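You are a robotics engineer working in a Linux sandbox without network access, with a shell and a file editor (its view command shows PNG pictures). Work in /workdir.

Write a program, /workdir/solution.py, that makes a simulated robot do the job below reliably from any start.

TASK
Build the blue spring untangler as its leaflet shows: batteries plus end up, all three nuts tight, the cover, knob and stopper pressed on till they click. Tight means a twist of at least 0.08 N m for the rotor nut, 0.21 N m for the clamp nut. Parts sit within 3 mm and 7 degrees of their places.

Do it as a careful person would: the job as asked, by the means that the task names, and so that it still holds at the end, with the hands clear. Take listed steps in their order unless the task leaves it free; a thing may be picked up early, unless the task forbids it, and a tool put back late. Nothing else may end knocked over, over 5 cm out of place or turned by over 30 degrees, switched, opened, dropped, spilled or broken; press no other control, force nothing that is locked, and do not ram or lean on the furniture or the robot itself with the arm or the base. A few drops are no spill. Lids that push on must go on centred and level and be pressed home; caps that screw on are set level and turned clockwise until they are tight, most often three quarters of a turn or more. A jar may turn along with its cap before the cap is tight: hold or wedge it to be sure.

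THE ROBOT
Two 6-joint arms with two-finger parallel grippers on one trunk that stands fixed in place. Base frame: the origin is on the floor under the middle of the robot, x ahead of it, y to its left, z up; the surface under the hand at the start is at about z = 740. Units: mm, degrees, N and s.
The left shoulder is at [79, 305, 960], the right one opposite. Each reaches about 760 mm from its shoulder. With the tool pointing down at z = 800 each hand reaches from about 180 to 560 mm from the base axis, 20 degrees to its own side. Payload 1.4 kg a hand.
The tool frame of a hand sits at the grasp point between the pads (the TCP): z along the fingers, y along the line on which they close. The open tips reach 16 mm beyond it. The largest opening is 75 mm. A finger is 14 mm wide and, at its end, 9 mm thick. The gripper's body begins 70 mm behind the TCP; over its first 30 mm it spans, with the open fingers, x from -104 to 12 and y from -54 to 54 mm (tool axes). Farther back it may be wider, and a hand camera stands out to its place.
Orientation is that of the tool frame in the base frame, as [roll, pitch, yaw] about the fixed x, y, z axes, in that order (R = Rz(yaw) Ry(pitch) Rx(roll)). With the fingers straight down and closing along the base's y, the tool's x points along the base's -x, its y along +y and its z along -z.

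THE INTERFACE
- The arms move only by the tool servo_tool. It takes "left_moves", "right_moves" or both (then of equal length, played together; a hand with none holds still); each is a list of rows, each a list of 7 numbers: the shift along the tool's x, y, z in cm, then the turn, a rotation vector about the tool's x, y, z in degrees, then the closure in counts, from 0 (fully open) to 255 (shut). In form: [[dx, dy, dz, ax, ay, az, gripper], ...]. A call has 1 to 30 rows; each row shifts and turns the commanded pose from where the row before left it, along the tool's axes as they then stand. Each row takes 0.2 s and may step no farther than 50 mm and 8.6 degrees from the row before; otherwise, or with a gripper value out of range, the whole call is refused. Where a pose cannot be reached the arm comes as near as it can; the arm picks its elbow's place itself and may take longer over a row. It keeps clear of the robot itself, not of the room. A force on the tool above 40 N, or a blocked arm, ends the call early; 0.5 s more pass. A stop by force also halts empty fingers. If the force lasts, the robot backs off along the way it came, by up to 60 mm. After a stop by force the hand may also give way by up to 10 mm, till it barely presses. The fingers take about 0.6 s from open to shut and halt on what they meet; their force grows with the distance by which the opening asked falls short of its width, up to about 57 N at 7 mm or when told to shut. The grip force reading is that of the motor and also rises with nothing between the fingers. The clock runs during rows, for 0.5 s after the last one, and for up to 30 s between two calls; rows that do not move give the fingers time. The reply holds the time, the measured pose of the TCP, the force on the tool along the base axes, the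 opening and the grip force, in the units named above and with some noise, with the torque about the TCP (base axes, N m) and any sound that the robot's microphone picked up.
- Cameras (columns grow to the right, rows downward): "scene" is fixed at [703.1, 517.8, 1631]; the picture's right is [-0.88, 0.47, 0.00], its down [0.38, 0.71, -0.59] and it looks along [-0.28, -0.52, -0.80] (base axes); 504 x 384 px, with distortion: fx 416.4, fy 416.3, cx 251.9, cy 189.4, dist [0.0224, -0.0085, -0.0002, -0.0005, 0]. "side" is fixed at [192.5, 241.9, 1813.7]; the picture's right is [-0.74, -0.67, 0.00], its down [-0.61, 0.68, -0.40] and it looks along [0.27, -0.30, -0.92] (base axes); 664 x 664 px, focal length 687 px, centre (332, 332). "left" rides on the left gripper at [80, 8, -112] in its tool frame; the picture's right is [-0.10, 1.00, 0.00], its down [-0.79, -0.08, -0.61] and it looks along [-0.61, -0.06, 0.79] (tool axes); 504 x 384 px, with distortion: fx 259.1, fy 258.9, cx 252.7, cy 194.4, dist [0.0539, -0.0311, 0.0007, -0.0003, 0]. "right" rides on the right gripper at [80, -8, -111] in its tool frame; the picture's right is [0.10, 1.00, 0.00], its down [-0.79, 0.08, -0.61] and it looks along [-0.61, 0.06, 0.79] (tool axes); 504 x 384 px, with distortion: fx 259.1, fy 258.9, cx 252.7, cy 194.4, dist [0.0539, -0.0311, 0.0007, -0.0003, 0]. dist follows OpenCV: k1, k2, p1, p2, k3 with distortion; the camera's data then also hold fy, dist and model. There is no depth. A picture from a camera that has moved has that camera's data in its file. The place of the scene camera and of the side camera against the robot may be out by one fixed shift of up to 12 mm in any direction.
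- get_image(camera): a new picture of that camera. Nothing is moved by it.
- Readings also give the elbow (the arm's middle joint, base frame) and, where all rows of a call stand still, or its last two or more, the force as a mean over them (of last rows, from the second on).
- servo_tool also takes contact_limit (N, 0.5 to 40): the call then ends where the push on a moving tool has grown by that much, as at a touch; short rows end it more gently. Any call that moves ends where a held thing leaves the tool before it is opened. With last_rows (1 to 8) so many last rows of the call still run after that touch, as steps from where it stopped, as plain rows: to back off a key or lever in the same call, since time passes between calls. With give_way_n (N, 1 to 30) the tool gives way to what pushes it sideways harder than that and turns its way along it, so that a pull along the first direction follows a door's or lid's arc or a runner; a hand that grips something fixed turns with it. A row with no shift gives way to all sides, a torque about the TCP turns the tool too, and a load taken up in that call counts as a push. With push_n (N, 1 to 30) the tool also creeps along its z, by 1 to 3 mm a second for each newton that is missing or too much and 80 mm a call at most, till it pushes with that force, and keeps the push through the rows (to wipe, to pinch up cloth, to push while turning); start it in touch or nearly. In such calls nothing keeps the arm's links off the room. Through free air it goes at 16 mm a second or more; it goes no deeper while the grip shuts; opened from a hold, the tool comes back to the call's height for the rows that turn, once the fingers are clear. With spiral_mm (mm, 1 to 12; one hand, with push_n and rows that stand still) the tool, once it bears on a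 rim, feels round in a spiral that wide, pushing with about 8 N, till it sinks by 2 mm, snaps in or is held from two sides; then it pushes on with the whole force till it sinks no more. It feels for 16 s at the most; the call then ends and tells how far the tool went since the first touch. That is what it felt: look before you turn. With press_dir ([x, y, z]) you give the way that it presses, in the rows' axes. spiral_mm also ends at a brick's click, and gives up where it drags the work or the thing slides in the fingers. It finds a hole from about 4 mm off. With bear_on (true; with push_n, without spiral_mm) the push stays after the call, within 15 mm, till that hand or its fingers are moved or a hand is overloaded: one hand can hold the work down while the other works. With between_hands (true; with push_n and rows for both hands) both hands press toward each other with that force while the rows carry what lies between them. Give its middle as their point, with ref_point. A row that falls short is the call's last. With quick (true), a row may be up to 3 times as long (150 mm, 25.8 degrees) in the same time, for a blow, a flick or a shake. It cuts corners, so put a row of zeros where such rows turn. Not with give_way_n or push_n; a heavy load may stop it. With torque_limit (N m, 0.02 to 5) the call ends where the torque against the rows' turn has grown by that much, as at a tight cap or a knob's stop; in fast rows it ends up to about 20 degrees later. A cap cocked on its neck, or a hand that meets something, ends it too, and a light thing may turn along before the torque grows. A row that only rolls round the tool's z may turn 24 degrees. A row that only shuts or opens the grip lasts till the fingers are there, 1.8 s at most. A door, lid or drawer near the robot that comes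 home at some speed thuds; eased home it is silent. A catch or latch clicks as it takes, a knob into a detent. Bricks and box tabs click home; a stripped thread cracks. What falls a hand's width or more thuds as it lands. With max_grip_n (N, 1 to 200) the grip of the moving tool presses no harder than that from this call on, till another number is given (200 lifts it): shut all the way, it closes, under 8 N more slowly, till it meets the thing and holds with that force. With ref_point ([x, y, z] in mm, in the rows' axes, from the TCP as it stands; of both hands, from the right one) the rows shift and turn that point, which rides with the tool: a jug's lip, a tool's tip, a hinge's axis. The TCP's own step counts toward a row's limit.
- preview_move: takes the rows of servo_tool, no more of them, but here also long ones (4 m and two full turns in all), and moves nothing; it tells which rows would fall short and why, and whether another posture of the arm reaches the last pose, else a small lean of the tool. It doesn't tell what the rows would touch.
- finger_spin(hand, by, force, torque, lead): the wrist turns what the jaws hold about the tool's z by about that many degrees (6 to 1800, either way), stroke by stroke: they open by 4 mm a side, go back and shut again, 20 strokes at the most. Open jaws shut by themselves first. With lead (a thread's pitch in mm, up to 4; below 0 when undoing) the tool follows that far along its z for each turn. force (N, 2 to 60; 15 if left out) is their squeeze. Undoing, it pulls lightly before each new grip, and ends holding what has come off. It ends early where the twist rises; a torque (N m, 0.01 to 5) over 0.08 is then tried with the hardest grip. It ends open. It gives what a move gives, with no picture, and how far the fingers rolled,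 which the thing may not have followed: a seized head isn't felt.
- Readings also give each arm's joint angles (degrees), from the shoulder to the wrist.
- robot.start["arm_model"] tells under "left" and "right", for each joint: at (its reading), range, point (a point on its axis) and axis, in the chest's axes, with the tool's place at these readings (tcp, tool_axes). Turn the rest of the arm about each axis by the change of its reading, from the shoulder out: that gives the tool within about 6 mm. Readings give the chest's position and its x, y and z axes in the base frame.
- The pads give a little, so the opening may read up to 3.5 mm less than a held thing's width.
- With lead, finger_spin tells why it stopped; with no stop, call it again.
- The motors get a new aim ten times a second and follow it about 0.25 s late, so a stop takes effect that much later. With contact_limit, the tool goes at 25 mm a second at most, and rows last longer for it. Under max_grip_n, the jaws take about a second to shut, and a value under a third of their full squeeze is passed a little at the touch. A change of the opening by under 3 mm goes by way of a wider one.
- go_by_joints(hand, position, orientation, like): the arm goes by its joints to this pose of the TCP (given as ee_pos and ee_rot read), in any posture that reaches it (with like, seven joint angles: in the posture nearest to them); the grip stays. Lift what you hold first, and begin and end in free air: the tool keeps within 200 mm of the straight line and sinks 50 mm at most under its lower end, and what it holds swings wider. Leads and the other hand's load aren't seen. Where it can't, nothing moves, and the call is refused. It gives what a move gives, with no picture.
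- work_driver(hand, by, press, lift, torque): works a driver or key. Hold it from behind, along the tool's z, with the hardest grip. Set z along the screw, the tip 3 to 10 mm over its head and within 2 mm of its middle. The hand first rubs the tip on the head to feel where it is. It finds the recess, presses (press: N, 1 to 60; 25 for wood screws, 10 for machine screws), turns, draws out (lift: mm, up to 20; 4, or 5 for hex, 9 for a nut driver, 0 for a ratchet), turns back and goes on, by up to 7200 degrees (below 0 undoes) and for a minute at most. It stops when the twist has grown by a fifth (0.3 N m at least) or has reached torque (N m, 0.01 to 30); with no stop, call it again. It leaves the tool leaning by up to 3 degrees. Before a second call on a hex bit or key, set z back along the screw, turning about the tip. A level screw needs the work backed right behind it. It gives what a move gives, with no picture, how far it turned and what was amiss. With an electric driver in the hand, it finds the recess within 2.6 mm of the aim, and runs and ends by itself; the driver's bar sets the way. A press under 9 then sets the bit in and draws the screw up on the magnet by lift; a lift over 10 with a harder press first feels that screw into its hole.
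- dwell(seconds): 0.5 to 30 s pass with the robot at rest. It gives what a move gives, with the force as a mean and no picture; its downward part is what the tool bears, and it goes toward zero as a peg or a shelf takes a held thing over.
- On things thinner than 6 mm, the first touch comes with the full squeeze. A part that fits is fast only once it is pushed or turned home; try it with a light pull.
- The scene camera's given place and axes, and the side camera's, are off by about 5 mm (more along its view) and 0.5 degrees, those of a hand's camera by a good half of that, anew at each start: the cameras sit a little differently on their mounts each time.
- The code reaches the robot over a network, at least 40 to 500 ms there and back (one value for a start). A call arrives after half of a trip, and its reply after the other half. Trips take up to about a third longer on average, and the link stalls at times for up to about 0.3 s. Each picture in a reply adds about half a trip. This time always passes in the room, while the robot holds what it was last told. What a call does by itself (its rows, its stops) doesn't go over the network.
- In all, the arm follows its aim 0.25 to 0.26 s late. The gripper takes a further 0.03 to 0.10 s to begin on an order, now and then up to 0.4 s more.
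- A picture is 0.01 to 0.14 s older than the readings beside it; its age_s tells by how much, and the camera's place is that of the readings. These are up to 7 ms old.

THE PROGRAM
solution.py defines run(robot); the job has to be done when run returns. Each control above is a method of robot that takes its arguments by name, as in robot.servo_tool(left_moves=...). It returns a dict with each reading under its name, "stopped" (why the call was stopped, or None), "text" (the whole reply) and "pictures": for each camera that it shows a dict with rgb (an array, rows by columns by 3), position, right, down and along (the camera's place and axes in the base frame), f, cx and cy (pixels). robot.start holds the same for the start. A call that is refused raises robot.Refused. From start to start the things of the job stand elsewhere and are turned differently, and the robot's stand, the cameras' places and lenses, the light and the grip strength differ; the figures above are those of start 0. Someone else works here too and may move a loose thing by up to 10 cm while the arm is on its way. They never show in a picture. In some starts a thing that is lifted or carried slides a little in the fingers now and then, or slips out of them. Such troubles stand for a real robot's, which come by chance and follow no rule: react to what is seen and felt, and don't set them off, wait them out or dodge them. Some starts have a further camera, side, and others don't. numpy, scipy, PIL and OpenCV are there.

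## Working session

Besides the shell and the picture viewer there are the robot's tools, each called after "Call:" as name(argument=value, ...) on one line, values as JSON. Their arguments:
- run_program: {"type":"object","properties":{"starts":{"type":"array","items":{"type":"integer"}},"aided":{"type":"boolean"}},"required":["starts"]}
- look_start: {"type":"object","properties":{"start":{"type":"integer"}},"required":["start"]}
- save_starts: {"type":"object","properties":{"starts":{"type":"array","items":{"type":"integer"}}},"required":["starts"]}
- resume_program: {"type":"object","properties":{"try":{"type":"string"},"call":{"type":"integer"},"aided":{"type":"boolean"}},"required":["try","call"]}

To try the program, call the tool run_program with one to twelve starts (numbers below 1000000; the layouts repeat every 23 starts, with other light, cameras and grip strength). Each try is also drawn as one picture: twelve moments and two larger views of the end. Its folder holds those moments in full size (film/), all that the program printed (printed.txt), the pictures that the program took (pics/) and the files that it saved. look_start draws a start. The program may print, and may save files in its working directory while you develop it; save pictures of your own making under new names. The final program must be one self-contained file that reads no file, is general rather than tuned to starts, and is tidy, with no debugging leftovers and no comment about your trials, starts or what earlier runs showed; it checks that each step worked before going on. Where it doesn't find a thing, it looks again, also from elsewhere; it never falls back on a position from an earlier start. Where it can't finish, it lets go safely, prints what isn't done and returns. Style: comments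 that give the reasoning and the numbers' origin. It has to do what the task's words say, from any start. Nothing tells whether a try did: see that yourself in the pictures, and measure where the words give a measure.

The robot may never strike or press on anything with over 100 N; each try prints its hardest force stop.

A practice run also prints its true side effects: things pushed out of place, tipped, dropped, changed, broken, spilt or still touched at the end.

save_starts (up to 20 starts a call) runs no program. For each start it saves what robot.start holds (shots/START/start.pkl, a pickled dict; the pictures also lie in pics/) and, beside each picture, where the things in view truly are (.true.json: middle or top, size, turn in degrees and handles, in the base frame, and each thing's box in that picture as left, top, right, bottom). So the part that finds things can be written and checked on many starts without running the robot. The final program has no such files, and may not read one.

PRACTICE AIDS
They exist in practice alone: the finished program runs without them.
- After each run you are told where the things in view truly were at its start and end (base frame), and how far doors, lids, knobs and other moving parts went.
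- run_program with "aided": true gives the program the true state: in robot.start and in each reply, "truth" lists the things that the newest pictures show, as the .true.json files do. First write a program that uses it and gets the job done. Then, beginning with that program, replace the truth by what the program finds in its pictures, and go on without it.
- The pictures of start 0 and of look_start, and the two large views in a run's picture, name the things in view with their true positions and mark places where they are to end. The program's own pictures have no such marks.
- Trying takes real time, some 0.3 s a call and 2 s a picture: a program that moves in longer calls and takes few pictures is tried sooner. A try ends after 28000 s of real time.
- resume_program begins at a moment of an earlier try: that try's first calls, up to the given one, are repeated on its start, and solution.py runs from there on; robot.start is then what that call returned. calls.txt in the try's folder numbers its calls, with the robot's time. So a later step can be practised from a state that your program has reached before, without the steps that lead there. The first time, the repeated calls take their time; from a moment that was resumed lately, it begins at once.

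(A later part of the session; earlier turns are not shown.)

View /workdir/v/a.png

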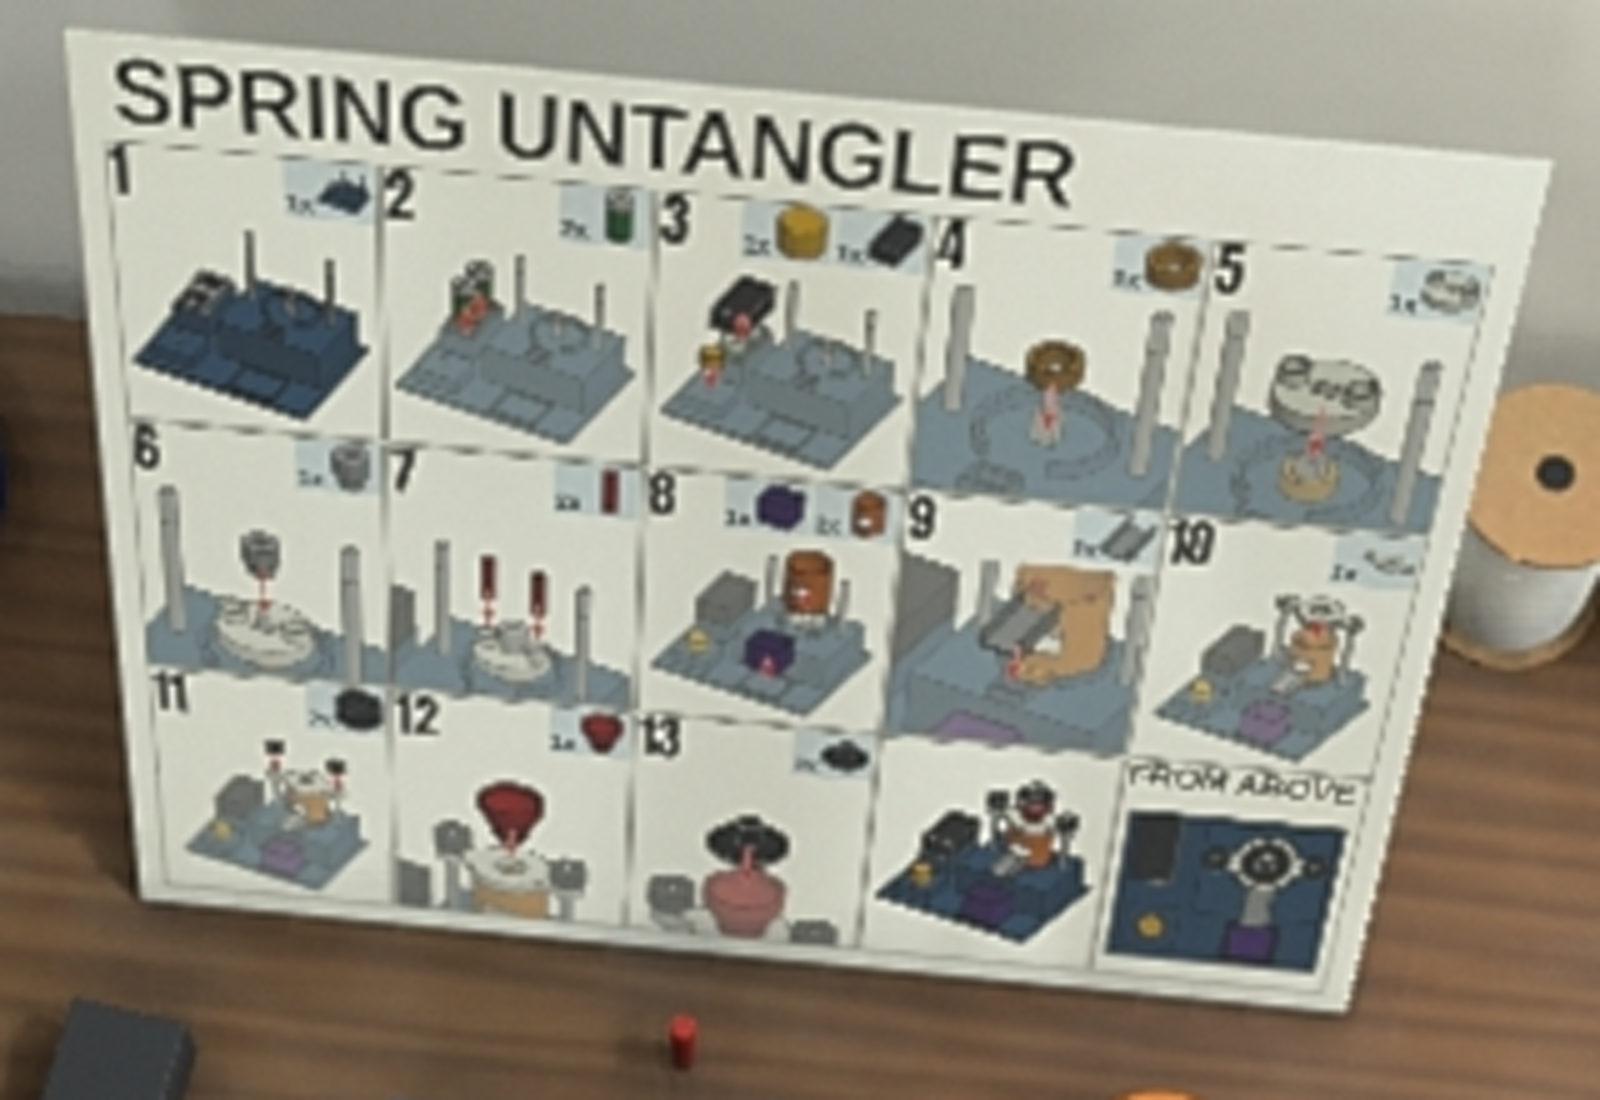

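View /workdir/v/b.png

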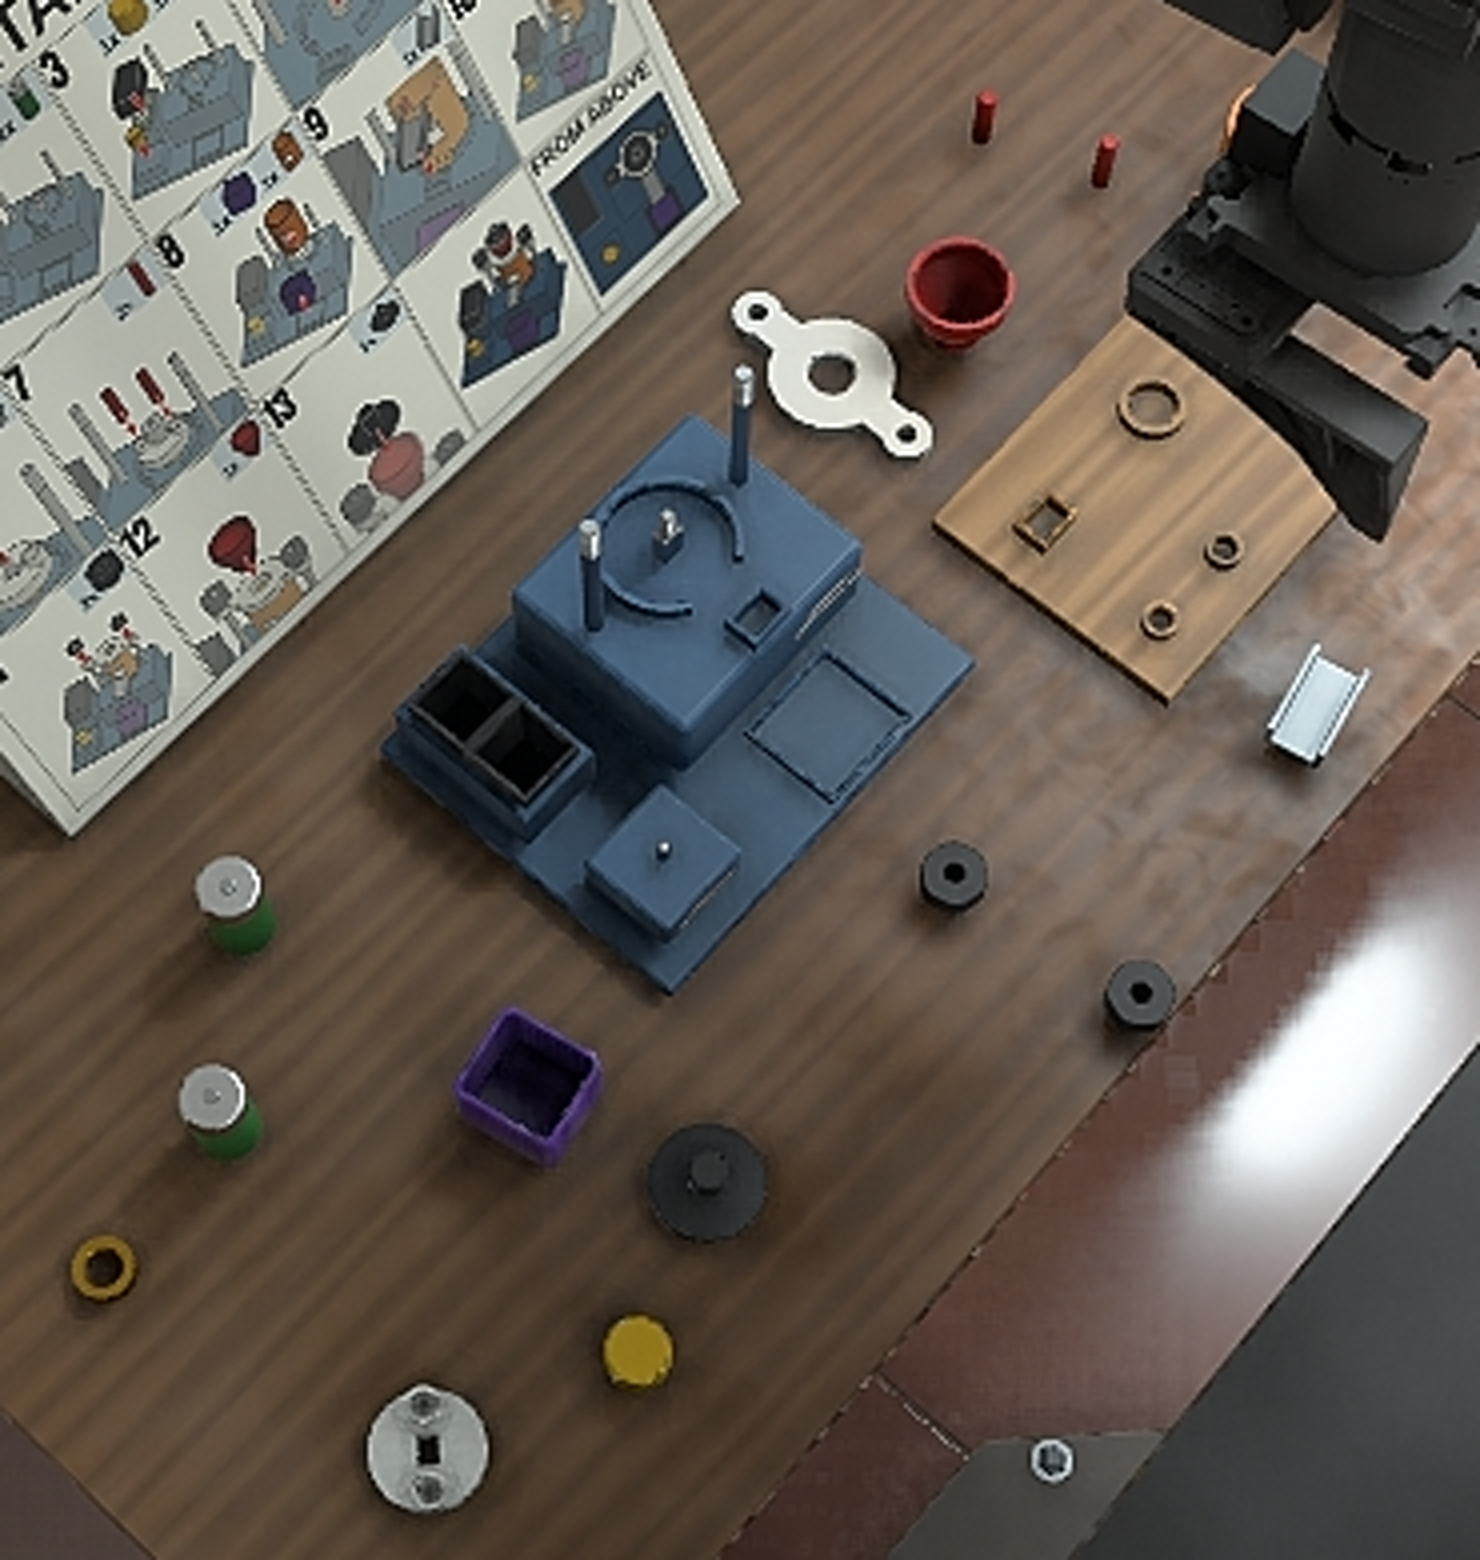

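```bash
cd /workdir; cat > t2.py <<'E'
import json,glob,pickle,numpy as np,cv2
from scipy.spatial.transform import Rotation as Rot
np.set_printoptions(precision=2,suppress=True,linewidth=160)
def fk(m,q):
    R=np.eye(3);p=np.zeros(3);P=[];A=[]
    for i in range(7):
        a=np.array(m['axis'][i]);pt=np.array(m['point'][i])
        P.append(R@pt+p);A.append(R@a)
        if np.linalg.norm(a)<.5: continue
        Ri=Rot.from_rotvec(a/np.linalg.norm(a)*np.radians(q[i]-m['at'][i])).as_matrix()
        p=R@(pt-Ri@pt)+p;R=R@Ri
    return R@np.array(m['tcp'])+p,R@np.array(m['tool_axes']).T,np.array(P),np.array(A)
for s in (0,1,7):
  d=pickle.load(open(f'shots/{s}/start.pkl','rb'))
  for h in ('left','right'):
    m=d['arm_model'][h]
    p,R,P,A=fk(m,[0,0,0,90,90,90,0])
    print(s,h,p,'\n',R,'\n',np.c_[P,A]) if s==0 else print(s,h,p)
    print(d['chest position'],d['chest axes'])
    c=d['pictures'][h];Rt=Rot.from_euler('xyz',d[h+'_ee_rot'],degrees=True).as_matrix()
    print('cam',Rt.T@(c['position']-np.array(d[h+'_ee_pos'])),(Rt.T@np.c_[c['right'],c['down'],c['along']]).T.round(4).tolist(),c['f'],c['fy'],c['cx'],c['cy'],c['dist'].tolist())
ims=[]
for s in range(0,24):
    im=cv2.imread(f'shots/{s}/pics/000_scene.png');cv2.putText(im,str(s),(5,25),0,1,(0,255,255),2);ims.append(im)
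cv2.imwrite('v/a.png',np.vstack([np.hstack(ims[i*4:i*4+4]) for i in range(0,3)]))
cv2.imwrite('v/b.png',np.vstack([np.hstack(ims[i*4:i*4+4]) for i in range(3,6)]))
E
python3 t2.py; pip list 2>/dev/null
```

```text
0 left [281.06 299.98  83.66] 
 [[-1. -0.  0.]
 [-0.  1.  0.]
 [-0.  0. -1.]] 
 [[ 60.   300.   -40.9    0.     0.    -1.  ]
 [ 79.99 300.02   0.    -0.     1.     0.  ]
 [ 79.99 300.02   0.     0.     0.     0.  ]
 [ 80.06 299.92 263.99  -0.     1.    -0.  ]
 [325.04 300.01 324.02  -0.     1.     0.  ]
 [364.51 300.01 249.98   1.     0.     0.  ]
 [325.04 300.01 214.7   -0.    -0.     1.  ]]
[0.2, -0.0, 959.9] [[1.0, 0.0, 0.0], [0.0, 1.0, 0.0], [0.0, 0.0, 1.0]]
cam [  79.96    8.85 -111.58] [[-0.096, 0.9954, -0.0001], [-0.7868, -0.076, -0.6125], [-0.6097, -0.0588, 0.7905]] 259.1 258.9 252.7 194.4 [0.0539, -0.0311, 0.0007, -0.0003, 0.0]
0 right [ 281.05 -299.96   83.7 ] 
 [[-1. -0.  0.]
 [-0.  1. -0.]
 [-0. -0. -1.]] 
 [[  60.   -300.    -40.9     0.      0.      1.  ]
 [  79.98 -299.95    0.     -0.      1.      0.  ]
 [  79.98 -299.95    0.      0.      0.      0.  ]
 [  79.93 -299.98  263.99   -0.      1.     -0.  ]
 [ 324.98 -300.    324.07   -0.      1.     -0.  ]
 [ 364.49 -299.98  250.04   -1.     -0.     -0.  ]
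 [ 325.01 -299.94  214.73    0.     -0.     -1.  ]]
[0.2, -0.0, 959.9] [[1.0, 0.0, 0.0], [0.0, 1.0, 0.0], [0.0, 0.0, 1.0]]
cam [  80.42   -7.51 -110.88] [[0.0986, 0.9951, -0.0001], [-0.7864, 0.078, -0.6127], [-0.6097, 0.0605, 0.7904]] 259.1 258.9 252.7 194.4 [0.0539, -0.0311, 0.0007, -0.0003, 0.0]
1 left [280.94 300.01  83.69]
[-0.1, 0.1, 959.9] [[1.0, 0.0, 0.0], [0.0, 1.0, 0.0], [0.0, 0.0, 1.0]]
cam [  78.65    7.61 -111.59] [[-0.0996, 0.9951, -0.0008], [-0.7857, -0.0791, -0.6135], [-0.6105, -0.0605, 0.7897]] 259.1 258.9 252.7 194.4 [0.0539, -0.0311, 0.0007, -0.0003, 0.0]
1 right [ 281.04 -299.97   83.69]
[-0.1, 0.1, 959.9] [[1.0, 0.0, 0.0], [0.0, 1.0, 0.0], [0.0, 0.0, 1.0]]
cam [  79.31   -8.03 -110.53] [[0.0967, 0.9953, 0.0005], [-0.7858, 0.0767, -0.6136], [-0.6108, 0.0589, 0.7896]] 259.1 258.9 252.7 194.4 [0.0539, -0.0311, 0.0007, -0.0003, 0.0]
7 left [281.   300.04  83.72]
[0.3, 0.1, 960.1] [[1.0, 0.0, 0.0], [0.0, 1.0, 0.0], [0.0, 0.0, 1.0]]
cam [  79.47    8.36 -111.54] [[-0.0971, 0.9953, -0.0004], [-0.7855, -0.0769, -0.6141], [-0.6112, -0.0593, 0.7893]] 259.1 258.9 252.7 194.4 [0.0539, -0.0311, 0.0007, -0.0003, 0.0]
7 right [ 281.05 -300.03   83.67]
[0.3, 0.1, 960.1] [[1.0, 0.0, 0.0], [0.0, 1.0, 0.0], [0.0, 0.0, 1.0]]
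cam [  79.93   -7.43 -110.93] [[0.0982, 0.9951, -0.0001], [-0.786, 0.0774, -0.6134], [-0.6104, 0.0604, 0.7898]] 259.1 258.9 252.7 194.4 [0.0539, -0.0311, 0.0007, -0.0003, 0.0]
```

View /workdir/v/a.png

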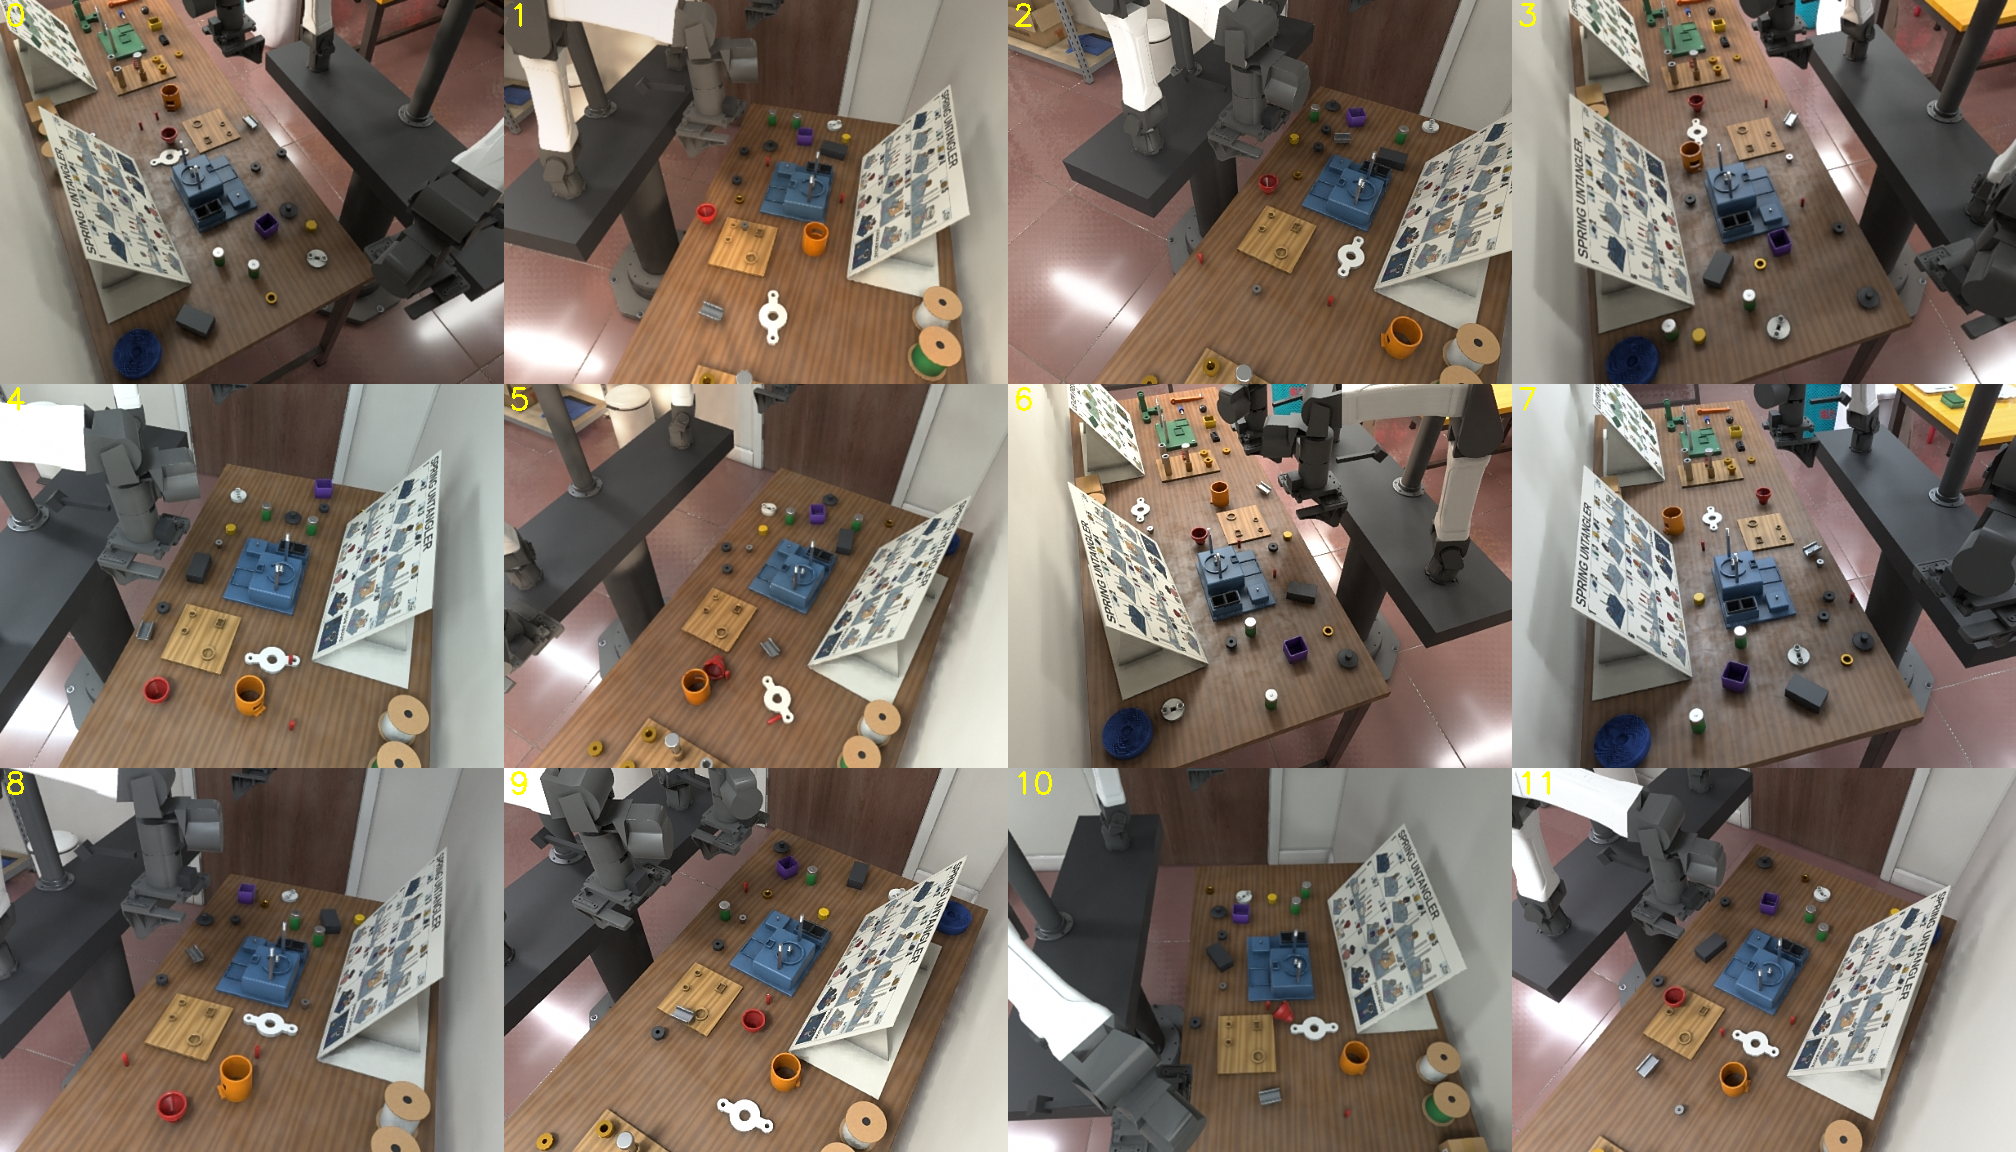

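```bash
cd /workdir; mkdir -p dev; cat > dev/kin.py <<'E'
import math, time, pickle
import numpy as np, cv2
from scipy.spatial.transform import Rotation as Rot

def unit(v):
    v=np.asarray(v,float); return v/np.linalg.norm(v)
def rotv(v): return cv2.Rodrigues(np.asarray(v,float))[0]
def logr(R): return Rot.from_matrix(R).as_rotvec()
def Rx(d): return rotv([math.radians(d),0,0])
def Ry(d): return rotv([0,math.radians(d),0])
def Rz(d): return rotv([0,0,math.radians(d)])
def pose(R=None,p=(0,0,0)):
    T=np.eye(4); T[:3,3]=p
    if R is not None: T[:3,:3]=R
    return T
def inv(T): return pose(T[:3,:3].T,-T[:3,:3].T@T[:3,3])
DOWN=np.diag([-1.,1,-1])
SH={'left':np.array([60.,300,960]),'right':np.array([60.,-300,960])}
LO=np.array([-148,-88,2,-88,-88,-118.]);HI=np.array([148,118,175,88,88,118.])
def q_of(hand,j):
    s=1 if hand=='left' else -1
    return np.array([-s*j[0],j[1],j[3],j[4],s*(j[5]-90),s*j[6]],float)
def j_of(hand,q):
    s=1 if hand=='left' else -1
    return [float(x) for x in (-s*q[0],q[1],0,q[2],q[3],90+s*q[4],s*q[5])]
def chain(hand,q):
    T=pose(Rz(q[0]),SH[hand]);F=[T]
    for R,p in ((Ry(q[1]),(20,0,0)),(Ry(q[2]-90),(0,0,264)),(Ry(q[3]-90),(245,0,60)),(Rx(q[4]),(0,0,-74)),(Rz(q[5]),(0,0,0)),(DOWN,(-44,0,-166.3))):
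        T=T@pose(R,p);F.append(T)
    return F
def fk(hand,q): return chain(hand,q)[-1]
def ik(hand,T):
    W=T[:3,3]+T[:3,:3]@[-44,0,-166.3]-SH[hand]
    yaw=math.degrees(math.atan2(W[1],W[0]))
    M=Rz(-yaw)@T[:3,:3]@DOWN
    p=math.atan2(M[0,2],M[2,2]);a4=math.degrees(math.asin(-M[1,2]));a5=math.degrees(math.atan2(M[1,0],M[1,1]))
    r=math.hypot(W[0],W[1])-20+74*math.sin(p);z=W[2]+74*math.cos(p)
    L2=math.hypot(245,60);d=math.hypot(r,z)
    c=(d*d-264**2-L2**2)/(2*264*L2)
    if abs(c)>1: return None
    b=math.acos(c)
    sh=math.degrees(math.atan2(r,z)-math.atan2(L2*math.sin(b),264+L2*c))
    el=math.degrees(b)+math.degrees(math.atan2(60,245))
    q=np.array([yaw,sh,el,180+math.degrees(p)-sh-el,a4,a5])
    return q if (q>=LO).all() and (q<=HI).all() else None
def tool_of(r,hand): return pose(Rot.from_euler('xyz',r[hand+'_ee_rot'],degrees=True).as_matrix(),r[hand+'_ee_pos'])
def cam_of(p): return pose(np.c_[p['right'],p['down'],p['along']],p['position'])
TC={h:pose(np.array([[-.098*s,.9952,0],[-.786,-.077*s,-.6132],[-.6104,-.06*s,.7898]]).T,(79.7,8*s,-111.2)) for h,s in (('left',1),('right',-1))}
for h in TC:
    u,_,v=np.linalg.svd(TC[h][:3,:3]);TC[h][:3,:3]=u@v
def look_pose(hand,target,az,el,dist,roll=0,up=10):
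    """tool pose so that the camera sees target from heading az, el deg below horizontal"""
    f=np.array([math.cos(math.radians(az))*math.cos(math.radians(el)),math.sin(math.radians(az))*math.cos(math.radians(el)),-math.sin(math.radians(el))])
    r=np.array([-math.sin(math.radians(az)),math.cos(math.radians(az)),0])
    R=np.c_[r,np.cross(f,r),f]@Rz(roll)@Rx(-up)
    return pose(R,np.array(target)-dist*f)@inv(TC[hand])
def euler(T): return [float(x) for x in Rot.from_matrix(T[:3,:3]).as_euler('xyz',degrees=True)]
E
cat > t3.py <<'E'
import sys;sys.path.insert(0,'dev')
from kin import *
np.set_printoptions(precision=2,suppress=True,linewidth=160)
for s in (0,1):
  d=pickle.load(open(f'shots/{s}/start.pkl','rb'))
  for h in ('left','right'):
    q=q_of(h,d[h+'_joint angles']);print(q,ik(h,tool_of(d,h)),(fk(h,q)-tool_of(d,h))[:3,3])
d=pickle.load(open(f'shots/0/start.pkl','rb'));p=d['pictures']['side']
def bp(u,v,z):
    r=cam_of(p)[:3,:3]@[(u-p['cx'])/p['f'],(v-p['cy'])/p['f'],1];return p['position']+r*(z-p['position'][2])/r[2]
for n,u,v,z in (('post',667,550,785),('c1',975,663,746),('c2',668,990,746),('c3',380,750,746),('knob',663,850,770),('bat',500,725,790),('lf1',70,835,740),('lf2',740,203,740),('bd1',935,522,749),('bd2',1170,697,749),('bd3',1335,510,749)): print(n,bp(u/4+170,v/4+150,z))
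# base place in all layouts
for s in range(23):
    d=pickle.load(open(f'shots/{s}/start.pkl','rb'));p=d['pictures']['scene']
    hsv=cv2.cvtColor(p['rgb'],cv2.COLOR_RGB2HSV)
    m=((hsv[...,0]>95)&(hsv[...,0]<112)&(hsv[...,1]>70)).astype(np.uint8)
    m=cv2.morphologyEx(m,cv2.MORPH_OPEN,np.ones((5,5)))
    n,l,st,c=cv2.connectedComponentsWithStats(m);k=1+np.argmax(st[1:,4]);b=bp(*c[k],765)
    print(s,b,[round(np.linalg.norm((b-SH[h])[:2])) for h in SH],p['position'])
E
python3 t3.py
```

```text
[ 15.    7.   99.   74.9   1.3 -15. ] [ 15.03   7.05  99.03  74.92   1.3  -15.03] [ 0.24 -0.09  0.28]
[ 7.6  2.2 94.  82.4  0.8 -7.5] [ 7.66  2.28 93.89 82.42  0.72 -7.56] [-0.36 -0.14 -0.1 ]
[ 28.6   6.1  99.8  74.4   0.2 -28.4] [ 28.65   6.05  99.82  74.4    0.14 -28.35] [ 0.12  0.02 -0.13]
[ 17.6  15.3  88.4  76.5  -0.5 -17.5] [ 17.61  15.25  88.39  76.5   -0.48 -17.51] [ 0.04 -0.13 -0.25]
post [ 539.87 -155.73  785.  ]
c1 [ 418.86 -218.65  746.  ]
c2 [418.76 -21.49 746.  ]
c3 [579.89 -19.13 746.  ]
knob [454.91 -58.58 770.  ]
bat [535.39 -48.93 790.  ]
lf1 [651.57  94.09 740.  ]
lf2 [ 650.53 -330.54  740.  ]
bd1 [ 474.21 -258.21  749.  ]
bd2 [ 346.62 -260.45  749.  ]
bd3 [ 347.92 -379.93  749.  ]
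0 [514.01 -85.5  765.  ] [596, 502] [ 703.1  517.8 1631. ]
1 [541.66 -75.99 765.  ] [611, 531] [ 629.8 -767.2 1466.6]
2 [ 495.72 -121.01  765.  ] [606, 471] [ 626.7 -796.9 1503.3]
3 [510.14  63.63 765.  ] [508, 579] [ 648.4  655.8 1582. ]
4 [489.23  73.66 765.  ] [485, 569] [ 632.2 -523.8 1525.6]
5 [545.55  76.31 765.  ] [535, 614] [ 804.3 -568.7 1626.2]
6 [526.27  88.87 765.  ] [512, 607] [ 649.4  713.4 1557.6]
7 [490.92  99.12 765.  ] [475, 587] [ 648.6  760.8 1485.4]
8 [497.52 -49.44 765.  ] [560, 504] [ 711.2 -734.8 1431.1]
9 [498.49  54.39 765.  ] [503, 564] [ 773.9 -482.4 1586.8]
10 [485.06 -90.71 765.  ] [577, 474] [ 417.7 -652.4 1632.9]
11 [ 500.08 -137.37  765.  ] [620, 469] [ 761.5 -591.7 1634.4]
12 [502.36 270.46 765.  ] [443, 722] [ 684.2 -318.8 1581.6]
13 [483.69  79.57 765.  ] [478, 569] [  65.4 -382.8 1684.1]
14 [479.02 312.43 765.  ] [419, 742] [ 151.  1033.1 1373.8]
15 [495.04  80.84 765.  ] [487, 578] [ 698.5 -380.  1631.7]
16 [495.69  78.29 765.  ] [489, 577] [ 726.7 -653.2 1606.5]
17 [550.58 -86.84 765.  ] [625, 535] [ 662.8 -794.  1392.8]
18 [ 481.83 -125.73  765.  ] [599, 456] [ 653.3  507.6 1534.9]
19 [493.14 -46.31 765.  ] [555, 502] [ 617.5 -733.9 1468.7]
20 [497.39  74.54 765.  ] [492, 576] [ 750.3 -538.  1485.4]
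21 [507.42 -41.95 765.  ] [563, 517] [ 742.9 -580.3 1468.8]
22 [488.5  -29.17 765.  ] [540, 507] [ 651.7 -979.4 1773.4]
```

```bash
cd /workdir; cat > dev/ex1.py <<'E'
LOG=[]
def run(robot):
    import os
    print(os.getcwd(), [x for x in dir(robot) if not x.startswith('_')])
    print('truth',robot.start.get('truth'))
    def go(h,T):
        q=ik(h,T)
        if q is None: print('no ik');return None
        t=time.time()
        try: r=robot.go_by_joints(hand=h,position=[float(x) for x in T[:3,3]],orientation=euler(T),like=j_of(h,q))
        except robot.Refused as e: print('refused',e);return None
        M=tool_of(r,h);print(h,'t',r['time_s'],'real',round(time.time()-t,1),r['stopped'],'err',(M-T)[:3,3].round(1),np.degrees(logr(M[:3,:3]@T[:3,:3].T)).round(1),'dq',(q_of(h,r[h+'_joint angles'])-q).round(1),r[h+'_wrist_force'])
        return r
    def snap(h):
        t=time.time();r=robot.get_image(camera=h);LOG.append(r);print(' img',r['time_s'],round(time.time()-t,1),list(r['pictures']));return r
    h='right'
    for tg,az,el,dist,roll in VIEWS:
        r=go(h,look_pose(h,tg,az,el,dist,roll))
        if r: snap(h)
    print(r['text']);print(LOG[-1]['text'])
    T=pose(DOWN,(330,-330,930));r=go(h,T)
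    for rows in ([[0,0,0,0,0,0,0]]*3,[[0,0,1,0,0,0,0]]*3,[[0,0,0,0,0,0,0]]*3,[[0,0,-1,0,0,0,0]]*3,[[0,0,0,0,0,0,0]]*3,[[.1,0,0,0,0,0,0]],[[.1,0,0,0,0,0,0]],[[.1,0,0,0,0,0,0]],[[.1,0,0,0,0,0,0]],[[.1,0,0,0,0,0,0]],[[0,.1,0,0,0,0,0]],[[0,.1,0,0,0,0,0]],[[0,.1,0,0,0,0,0]],[[0,.1,0,0,0,0,0]],[[0,0,0,0,0,0,128]],[[0,0,0,0,0,0,255]]):
        t=time.time();r=robot.servo_tool(right_moves=rows);print(rows[0],len(rows),r['time_s'],round(time.time()-t,1),r['right_ee_pos'],r['right_ee_rot'],r['right_wrist_force'],r['right_width'],r['right_grasp_force'],list(r['pictures']))
    print(r['text'])
    snap(h)
    pickle.dump(LOG,open('log.pkl','wb'))
B=(510,-130,780)
VIEWS=[(B,20,55,280,0),(B,50,55,280,0),(B,-10,55,280,0),(B,20,72,280,0),(B,20,35,260,0),(B,70,40,260,0),(B,-25,35,260,0),
 ((530,-50,780),30,55,230,0),((450,-60,770),30,55,230,0),((540,-156,800),15,55,230,0),((410,-320,750),0,55,230,0),
 ((700,-240,850),0,25,260,0),((700,-120,850),15,25,260,0),((700,-10,850),25,25,260,0),((690,-240,800),0,30,220,0),((690,-120,800),15,35,240,0)]
E
cat dev/kin.py dev/ex1.py > solution.py; cat > t4.py <<'E'
exec(open('solution.py').read())
for v in VIEWS:
    T=look_pose('right',*v);print(v,T[:3,3].round(),T[:3,2].round(2),None if ik('right',T) is None else ik('right',T).round())
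E
python3 t4.py
```

```text
((510, -130, 780), 20, 55, 280, 0) [ 447. -153.  909.] [ 0.12  0.04 -0.99] [20. 36. 72. 64. -0. -6.]
((510, -130, 780), 50, 55, 280, 0) [ 467. -181.  909.] [ 0.08  0.1  -0.99] [17. 39. 68. 67.  4. 27.]
((510, -130, 780), -10, 55, 280, 0) [ 444. -118.  909.] [ 0.12 -0.02 -0.99] [ 23.  38.  70.  67.  -4. -39.]
((510, -130, 780), 20, 72, 280, 0) [ 485. -139.  923.] [-0.16 -0.06 -0.99] None
((510, -130, 780), 20, 35, 260, 0) [ 424. -161.  867.] [ 0.43  0.16 -0.89] [ 20.  16. 114.  22.  -0.  -6.]
((510, -130, 780), 70, 40, 260, 0) [ 481. -208.  874.] [ 0.13  0.35 -0.93] [ 9. 33. 85. 50. 19. 53.]
((510, -130, 780), -25, 35, 260, 0) [428. -91. 867.] [ 0.41 -0.19 -0.89] [ 34.  28.  96.  41. -23. -61.]
((530, -50, 780), 30, 55, 230, 0) [497. -69. 868.] [ 0.11  0.06 -0.99] [27. 64. 31. 78.  0. -3.]
((450, -60, 770), 30, 55, 230, 0) [417. -79. 858.] [ 0.11  0.06 -0.99] [31. 40. 78. 55. -0. -7.]
((540, -156, 800), 15, 55, 230, 0) [ 503. -166.  888.] [ 0.12  0.03 -0.99] [16. 51. 52. 70. -0. -7.]
((410, -320, 750), 0, 55, 230, 0) [ 371. -320.  838.] [ 0.12 -0.   -0.99] [ -4.  19. 115.  39.   1.  -2.]
((700, -240, 850), 0, 25, 260, 0) [ 595. -240.  920.] [ 0.6 -0.  -0.8] [  7.  37.  74.  32.  -4. -11.]
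((700, -120, 850), 15, 25, 260, 0) [ 599. -147.  920.] [ 0.58  0.16 -0.8 ] [15. 42. 65. 35. -0. -6.]
((700, -10, 850), 25, 25, 260, 0) [605. -54. 920.] [ 0.55  0.26 -0.8 ] [24. 55. 42. 45.  1. -5.]
((690, -240, 800), 0, 30, 220, 0) [ 626. -240.  859.] [ 0.53 -0.   -0.85] [  6.  52.  60.  36.  -3. -11.]
((690, -120, 800), 15, 35, 240, 0) [ 618. -139.  875.] [ 0.44  0.12 -0.89] [16. 66. 28. 58. -0. -6.]
```

Call:
run_program(starts=[0], aided=true)

```text
start 0: the program crashed; ended at 2 s after 2 calls; force stops 0; side effects: none; picture: runs/004_start0/film.png
truly, at the start (base frame, mm): battery cell middle [569.0, 79.0, 765.0], turned -48.0 degrees; beater peg middle [530.0, -442.0, 756.0], turned 145.0 degrees; battery cell middle [513.0, 144.0, 765.0], turned 168.0 degrees; beater peg middle [587.0, -424.0, 756.0], turned 83.0 degrees; spacer ring middle [508.0, 216.0, 745.0], turned 103.0 degrees; beater rotor middle [367.0, 182.0, 748.0], turned 138.0 degrees; untangler drum middle [467.0, -480.0, 770.0], turned 150.0 degrees; outlet chute middle [296.0, -284.0, 754.0], turned -169.0 degrees; spring cup middle [431.0, 55.0, 759.0], turned 11.0 degrees; drum plate middle [555.0, -278.0, 744.0], turned -2.0 degrees; feed hopper middle [530.0, -334.0, 761.0], turned -129.0 degrees; battery cover middle [675.0, 185.0, 754.0], turned -142.0 degrees; speed knob middle [331.0, 103.0, 749.0], turned 79.0 degrees; rotor nut middle [723.0, -454.0, 749.0], turned -96.0 degrees; clamp nut middle [363.0, -127.0, 748.0], turned 13.0 degrees; clamp nut middle [275.0, -137.0, 748.0], turned 101.0 degrees
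truly, at the end (base frame, mm): battery cell middle [569.0, 79.0, 765.0], turned -48.0 degrees; beater peg middle [530.0, -442.0, 756.0], turned 145.0 degrees; battery cell middle [513.0, 144.0, 765.0], turned 168.0 degrees; beater peg middle [587.0, -424.0, 756.0], turned 83.0 degrees; spacer ring middle [508.0, 216.0, 745.0], turned 103.0 degrees; beater rotor middle [367.0, 182.0, 748.0], turned 138.0 degrees; untangler drum middle [467.0, -480.0, 770.0], turned 150.0 degrees; outlet chute middle [296.0, -284.0, 754.0], turned -169.0 degrees; spring cup middle [431.0, 55.0, 759.0], turned 11.0 degrees; drum plate middle [555.0, -278.0, 744.0], turned -2.0 degrees; feed hopper middle [530.0, -334.0, 761.0], turned -129.0 degrees; battery cover middle [675.0, 185.0, 754.0], turned -142.0 degrees; speed knob middle [331.0, 103.0, 749.0], turned 79.0 degrees; rotor nut middle [723.0, -454.0, 749.0], turned -96.0 degrees; clamp nut middle [363.0, -127.0, 748.0], turned 13.0 degrees; clamp nut middle [275.0, -137.0, 748.0], turned 101.0 degrees
size': [9.0, 9.0, 32.0], 'yaw': 83.0, 'tilt': 0, 'foot_top_z': [740.0, 772.0]}, {'name': 'spacer ring', 'centre': [508.0, 216.0, 745.0], 'size': [24.0, 24.0, 10.0], 'yaw': 103.0, 'tilt': 0, 'foot_top_z': [740.0, 750.0]}, {'name': 'beater rotor', 'centre': [367.0, 182.0, 748.0], 'size': [46.0, 45.0, 16.0], 'yaw': 138.0, 'tilt': 0, 'foot_top_z': [740.0, 756.0]}, {'name': 'untangler drum', 'centre': [467.0, -480.0, 770.0], 'size': [54.0, 58.0, 60.0], 'yaw': 150.0, 'tilt': 0, 'foot_top_z': [740.0, 800.0]}, {'name': 'outlet chute', 'centre': [296.0, -284.0, 754.0], 'size': [26.0, 43.0, 29.0], 'yaw': -169.0, 'tilt': 0, 'foot_top_z': [740.0, 769.0]}, {'name': 'spring cup', 'centre': [431.0, 55.0, 759.0], 'size': [46.0, 42.0, 38.0], 'yaw':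 11.0, 'tilt': 0, 'foot_top_z': [740.0, 778.0]}, {'name': 'drum plate', 'centre': [555.0, -278.0, 744.0], 'size': [112.0, 56.0, 9.0], 'yaw': -2.0, 'tilt': 0, 'foot_top_z': [740.0, 749.0]}, {'name': 'feed hopper', 'centre': [530.0, -334.0, 761.0], 'size': [47.0, 47.0, 42.0], 'yaw': -129.0, 'tilt': 0, 'foot_top_z': [740.0, 782.0]}, {'name': 'battery cover', 'centre': [675.0, 185.0, 754.0], 'size': [40.0, 73.0, 28.0], 'yaw': -142.0, 'tilt': 0, 'foot_top_z': [740.0, 768.0]}, {'name': 'speed knob', 'centre': [331.0, 103.0, 749.0], 'size': [26.0, 26.0, 18.0], 'yaw': 79.0, 'tilt': 0, 'foot_top_z': [740.0, 757.0]}, {'name': 'rotor nut', 'centre': [723.0, -454.0, 749.0], 'size': [18.0, 18.0, 18.0], 'yaw': -96.0, 'tilt': 0, 'foot_top_z': [740.0, 758.0]}, {'name': 'clamp nut', 'centre': [363.0, -127.0, 748.0], 'size': [28.0, 28.0, 17.0], 'yaw': 13.0, 'tilt': 0, 'foot_top_z': [740.0, 757.0]}, {'name': 'clamp nut', 'centre': [275.0, -137.0, 748.0], 'size': [28.0, 28.0, 17.0], 'yaw': 101.0, 'tilt': 0, 'foot_top_z': [740.0, 757.0]}]
right t 1.4 real 1.0 None err [-1.   0.6  0.6] [ 0.6 -0.  -0.8] dq [-0.1 -0.6  0.7 -0.5  0.4 -0.7] [-2.8, -0.7, -0.6]
Traceback (most recent call last):
  File "solution.py", line 76, in run
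    if r: snap(h)
          ~~~~^^^
  File "solution.py", line 72, in snap
    t=time.time();r=robot.get_image(camera=h);LOG.append(r);print(' img',r['time_s'],round(time.time()-t,1),list(r['pictures']));return r
                                                                         ~^^^^^^^^^^
KeyError: 'time_s'
```

```bash
cd /workdir; ls -R runs/004_start0; head -c 400 runs/004_start0/printed.txt; cat runs/004_start0/calls.txt; sed -i "s/print(' img',r\['time_s'\],/print(' img',list(r.keys()),/; s/LOG.append(r);print/LOG.append((LAST[0],r));print/; s/^LOG=\[\]/LOG=[];LAST=[None]/; s/        M=tool_of(r,h);print/        LAST[0]=r;M=tool_of(r,h);print/; s/print(LOG\[-1\]\['text'\])/print(LOG[-1][1]['text'])/; /print('truth'/d" dev/ex1.py; cat dev/kin.py dev/ex1.py > solution.py
```

```text
runs/004_start0:
calls.txt
film
film.png
pics
printed.txt
solution.py

runs/004_start0/film:
00_0s.png
01_0s.png
02_0s.png
03_0s.png
04_0s.png
05_0s.png
06_2s.png
07_2s.png
08_2s.png
09_2s.png
10_2s.png
11_2s.png

runs/004_start0/pics:
000_left.json
000_left.png
000_right.json
000_right.png
000_scene.json
000_scene.png
000_side.json
000_side.png
002_right.json
002_right.png
/workdir/runs/004_start0 ['Refused', 'start']
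truth [{'name': 'battery cell', 'centre': [569.0, 79.0, 765.0], 'size': [25.0, 25.0, 50.0], 'yaw': -48.0, 'tilt': 0, 'foot_top_z': [740.0, 790.0]}, {'name': 'beater peg', 'centre': [530.0, -442.0, 756.0], 'size': [9.0, 9.0, 32.0], 'yaw': 145.0, 'tilt': 0, 'foot_top_z': [740.0, 772.0]}, {'name': 'battery cell', 'centre': [513.0, 144.0, 765.0], 'size': [1 1.4 s go_by_joints
2 1.8 s get_image
```

Call:
run_program(starts=[0])

```text
start 0: the program ran to its end; ended at 55 s after 48 calls; force stops 0; side effects: none; picture: runs/005_start0/film.png
truly, at the start (base frame, mm): battery cell middle [569.0, 79.0, 765.0], turned -48.0 degrees; beater peg middle [530.0, -442.0, 756.0], turned 145.0 degrees; battery cell middle [513.0, 144.0, 765.0], turned 168.0 degrees; beater peg middle [587.0, -424.0, 756.0], turned 83.0 degrees; spacer ring middle [508.0, 216.0, 745.0], turned 103.0 degrees; beater rotor middle [367.0, 182.0, 748.0], turned 138.0 degrees; untangler drum middle [467.0, -480.0, 770.0], turned 150.0 degrees; outlet chute middle [296.0, -284.0, 754.0], turned -169.0 degrees; spring cup middle [431.0, 55.0, 759.0], turned 11.0 degrees; drum plate middle [555.0, -278.0, 744.0], turned -2.0 degrees; feed hopper middle [530.0, -334.0, 761.0], turned -129.0 degrees; battery cover middle [675.0, 185.0, 754.0], turned -142.0 degrees; speed knob middle [331.0, 103.0, 749.0], turned 79.0 degrees; rotor nut middle [723.0, -454.0, 749.0], turned -96.0 degrees; clamp nut middle [363.0, -127.0, 748.0], turned 13.0 degrees; clamp nut middle [275.0, -137.0, 748.0], turned 101.0 degrees
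truly, at the end (base frame, mm): battery cell middle [569.0, 79.0, 765.0], turned -48.0 degrees; beater peg middle [530.0, -442.0, 756.0], turned 145.0 degrees; battery cell middle [513.0, 144.0, 765.0], turned 168.0 degrees; beater peg middle [587.0, -424.0, 756.0], turned 83.0 degrees; spacer ring middle [508.0, 216.0, 745.0], turned 103.0 degrees; beater rotor middle [367.0, 182.0, 748.0], turned 138.0 degrees; untangler drum middle [467.0, -480.0, 770.0], turned 150.0 degrees; outlet chute middle [296.0, -284.0, 754.0], turned -169.0 degrees; spring cup middle [431.0, 55.0, 759.0], turned 11.0 degrees; drum plate middle [555.0, -278.0, 744.0], turned -2.0 degrees; feed hopper middle [530.0, -334.0, 761.0], turned -129.0 degrees; battery cover middle [675.0, 185.0, 754.0], turned -142.0 degrees; speed knob middle [331.0, 103.0, 749.0], turned 79.0 degrees; rotor nut middle [723.0, -454.0, 749.0], turned -96.0 degrees; clamp nut middle [363.0, -127.0, 748.0], turned 13.0 degrees; clamp nut middle [275.0, -137.0, 748.0], turned 101.0 degrees
]
[0, 0, 1, 0, 0, 0, 0] 3 37.0 1.1 [330.0, -330.2, 902.3] [-179.6, 0.0, 179.8] [0.6, -0.2, 0.7] 75.2 0.0 []
[0, 0, 0, 0, 0, 0, 0] 3 38.5 1.6 [329.8, -330.2, 902.4] [-179.6, -0.1, 179.8] [0.6, -0.4, 0.5] 75.2 0.0 []
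[0, 0, -1, 0, 0, 0, 0] 3 40.0 1.3 [328.8, -329.8, 923.2] [-179.7, -0.7, 179.8] [-0.1, 0.5, -1.8] 75.2 0.1 []
[0, 0, 0, 0, 0, 0, 0] 3 41.5 1.4 [329.0, -329.8, 923.3] [-179.7, -0.7, 179.8] [0.9, -0.2, -2.1] 75.2 0.0 []
[0.1, 0, 0, 0, 0, 0, 0] 1 42.6 1.1 [328.9, -329.3, 923.9] [-179.7, -0.6, 179.9] [-1.8, -0.1, -1.5] 75.2 0.1 []
[0.1, 0, 0, 0, 0, 0, 0] 1 43.9 1.5 [329.0, -330.0, 925.3] [-179.6, -0.3, 179.7] [0.4, 0.8, -0.3] 75.2 0.0 []
[0.1, 0, 0, 0, 0, 0, 0] 1 45.0 0.9 [329.0, -330.0, 925.4] [-179.6, -0.3, 179.7] [0.1, 0.2, -0.5] 75.2 0.1 []
[0.1, 0, 0, 0, 0, 0, 0] 1 46.1 0.9 [329.0, -330.2, 926.1] [-179.6, -0.1, 179.7] [0.9, 0.4, -0.7] 75.2 0.1 []
[0.1, 0, 0, 0, 0, 0, 0] 1 47.1 0.8 [329.2, -330.2, 927.6] [-179.6, 0.2, 179.8] [1.5, -1.0, 0.7] 75.2 0.1 []
[0, 0.1, 0, 0, 0, 0, 0] 1 48.4 0.9 [329.2, -329.5, 927.5] [-179.6, 0.2, 179.8] [1.5, 0.4, 0.2] 75.2 0.0 []
[0, 0.1, 0, 0, 0, 0, 0] 1 49.5 1.5 [328.9, -329.3, 927.6] [-179.6, 0.2, 179.9] [3.3, 0.1, 1.2] 75.2 0.1 []
[0, 0.1, 0, 0, 0, 0, 0] 1 50.6 0.8 [328.2, -328.8, 927.7] [-179.6, 0.1, 179.9] [1.4, 0.0, -1.0] 75.2 0.1 []
[0, 0.1, 0, 0, 0, 0, 0] 1 51.8 0.9 [328.3, -328.4, 927.7] [-179.6, 0.1, -180.0] [2.4, -1.0, 0.2] 75.2 0.1 []
[0, 0, 0, 0, 0, 0, 128] 1 53.1 1.0 [328.1, -328.1, 927.6] [-179.7, 0.1, -180.0] [1.0, -0.8, 0.1] 37.1 0.0 []
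[0, 0, 0, 0, 0, 0, 255] 1 54.5 1.3 [328.1, -327.1, 927.7] [-179.7, 0.1, -180.0] [0.8, -1.1, -0.3] 0.1 43.9 []
time_s: 54.5
left_ee_pos: [305.0, 381.5, 972.7]
left_ee_rot: [179.0, -1.3, 180.0]
left_wrist_force: [0.0, 0.4, -0.6]
left_mean force: [0.01, 0.09, 0.05]
left_ft_torque: [0.0, -0.01, 0.02]
left_width: 74.8
left_grasp_force: 0.1
left_joint angles: [-15.0, 7.0, 0.0, 99.0, 74.9, 91.3, -15.0]
left_elbow: [110.2, 313.0, 1222.0]
right_ee_pos: [328.1, -327.1, 927.7]
right_ee_rot: [-179.7, 0.1, -180.0]
right_wrist_force: [0.8, -1.1, -0.3]
right_mean force: [1.98, -0.7, 0.13]
right_ft_torque: [0.01, 0.03, 0.01]
right_width: 0.1
right_grasp_force: 43.9
right_joint angles: [-4.8, 10.0, 0.0, 105.7, 64.2, 90.3, -4.9]
right_elbow: [127.7, -307.6, 1219.3]
right joints allow a turn about the tool's z of: [130.0, -120.0]
chest position: [0.2, -0.0, 959.9]
chest axes: [[1.0, 0.0, 0.0], [0.0, 1.0, 0.0], [0.0, 0.0, 1.0]]
 img ['stopped', 'text', 'taken', 'pictures'] 1.8 ['right']
```

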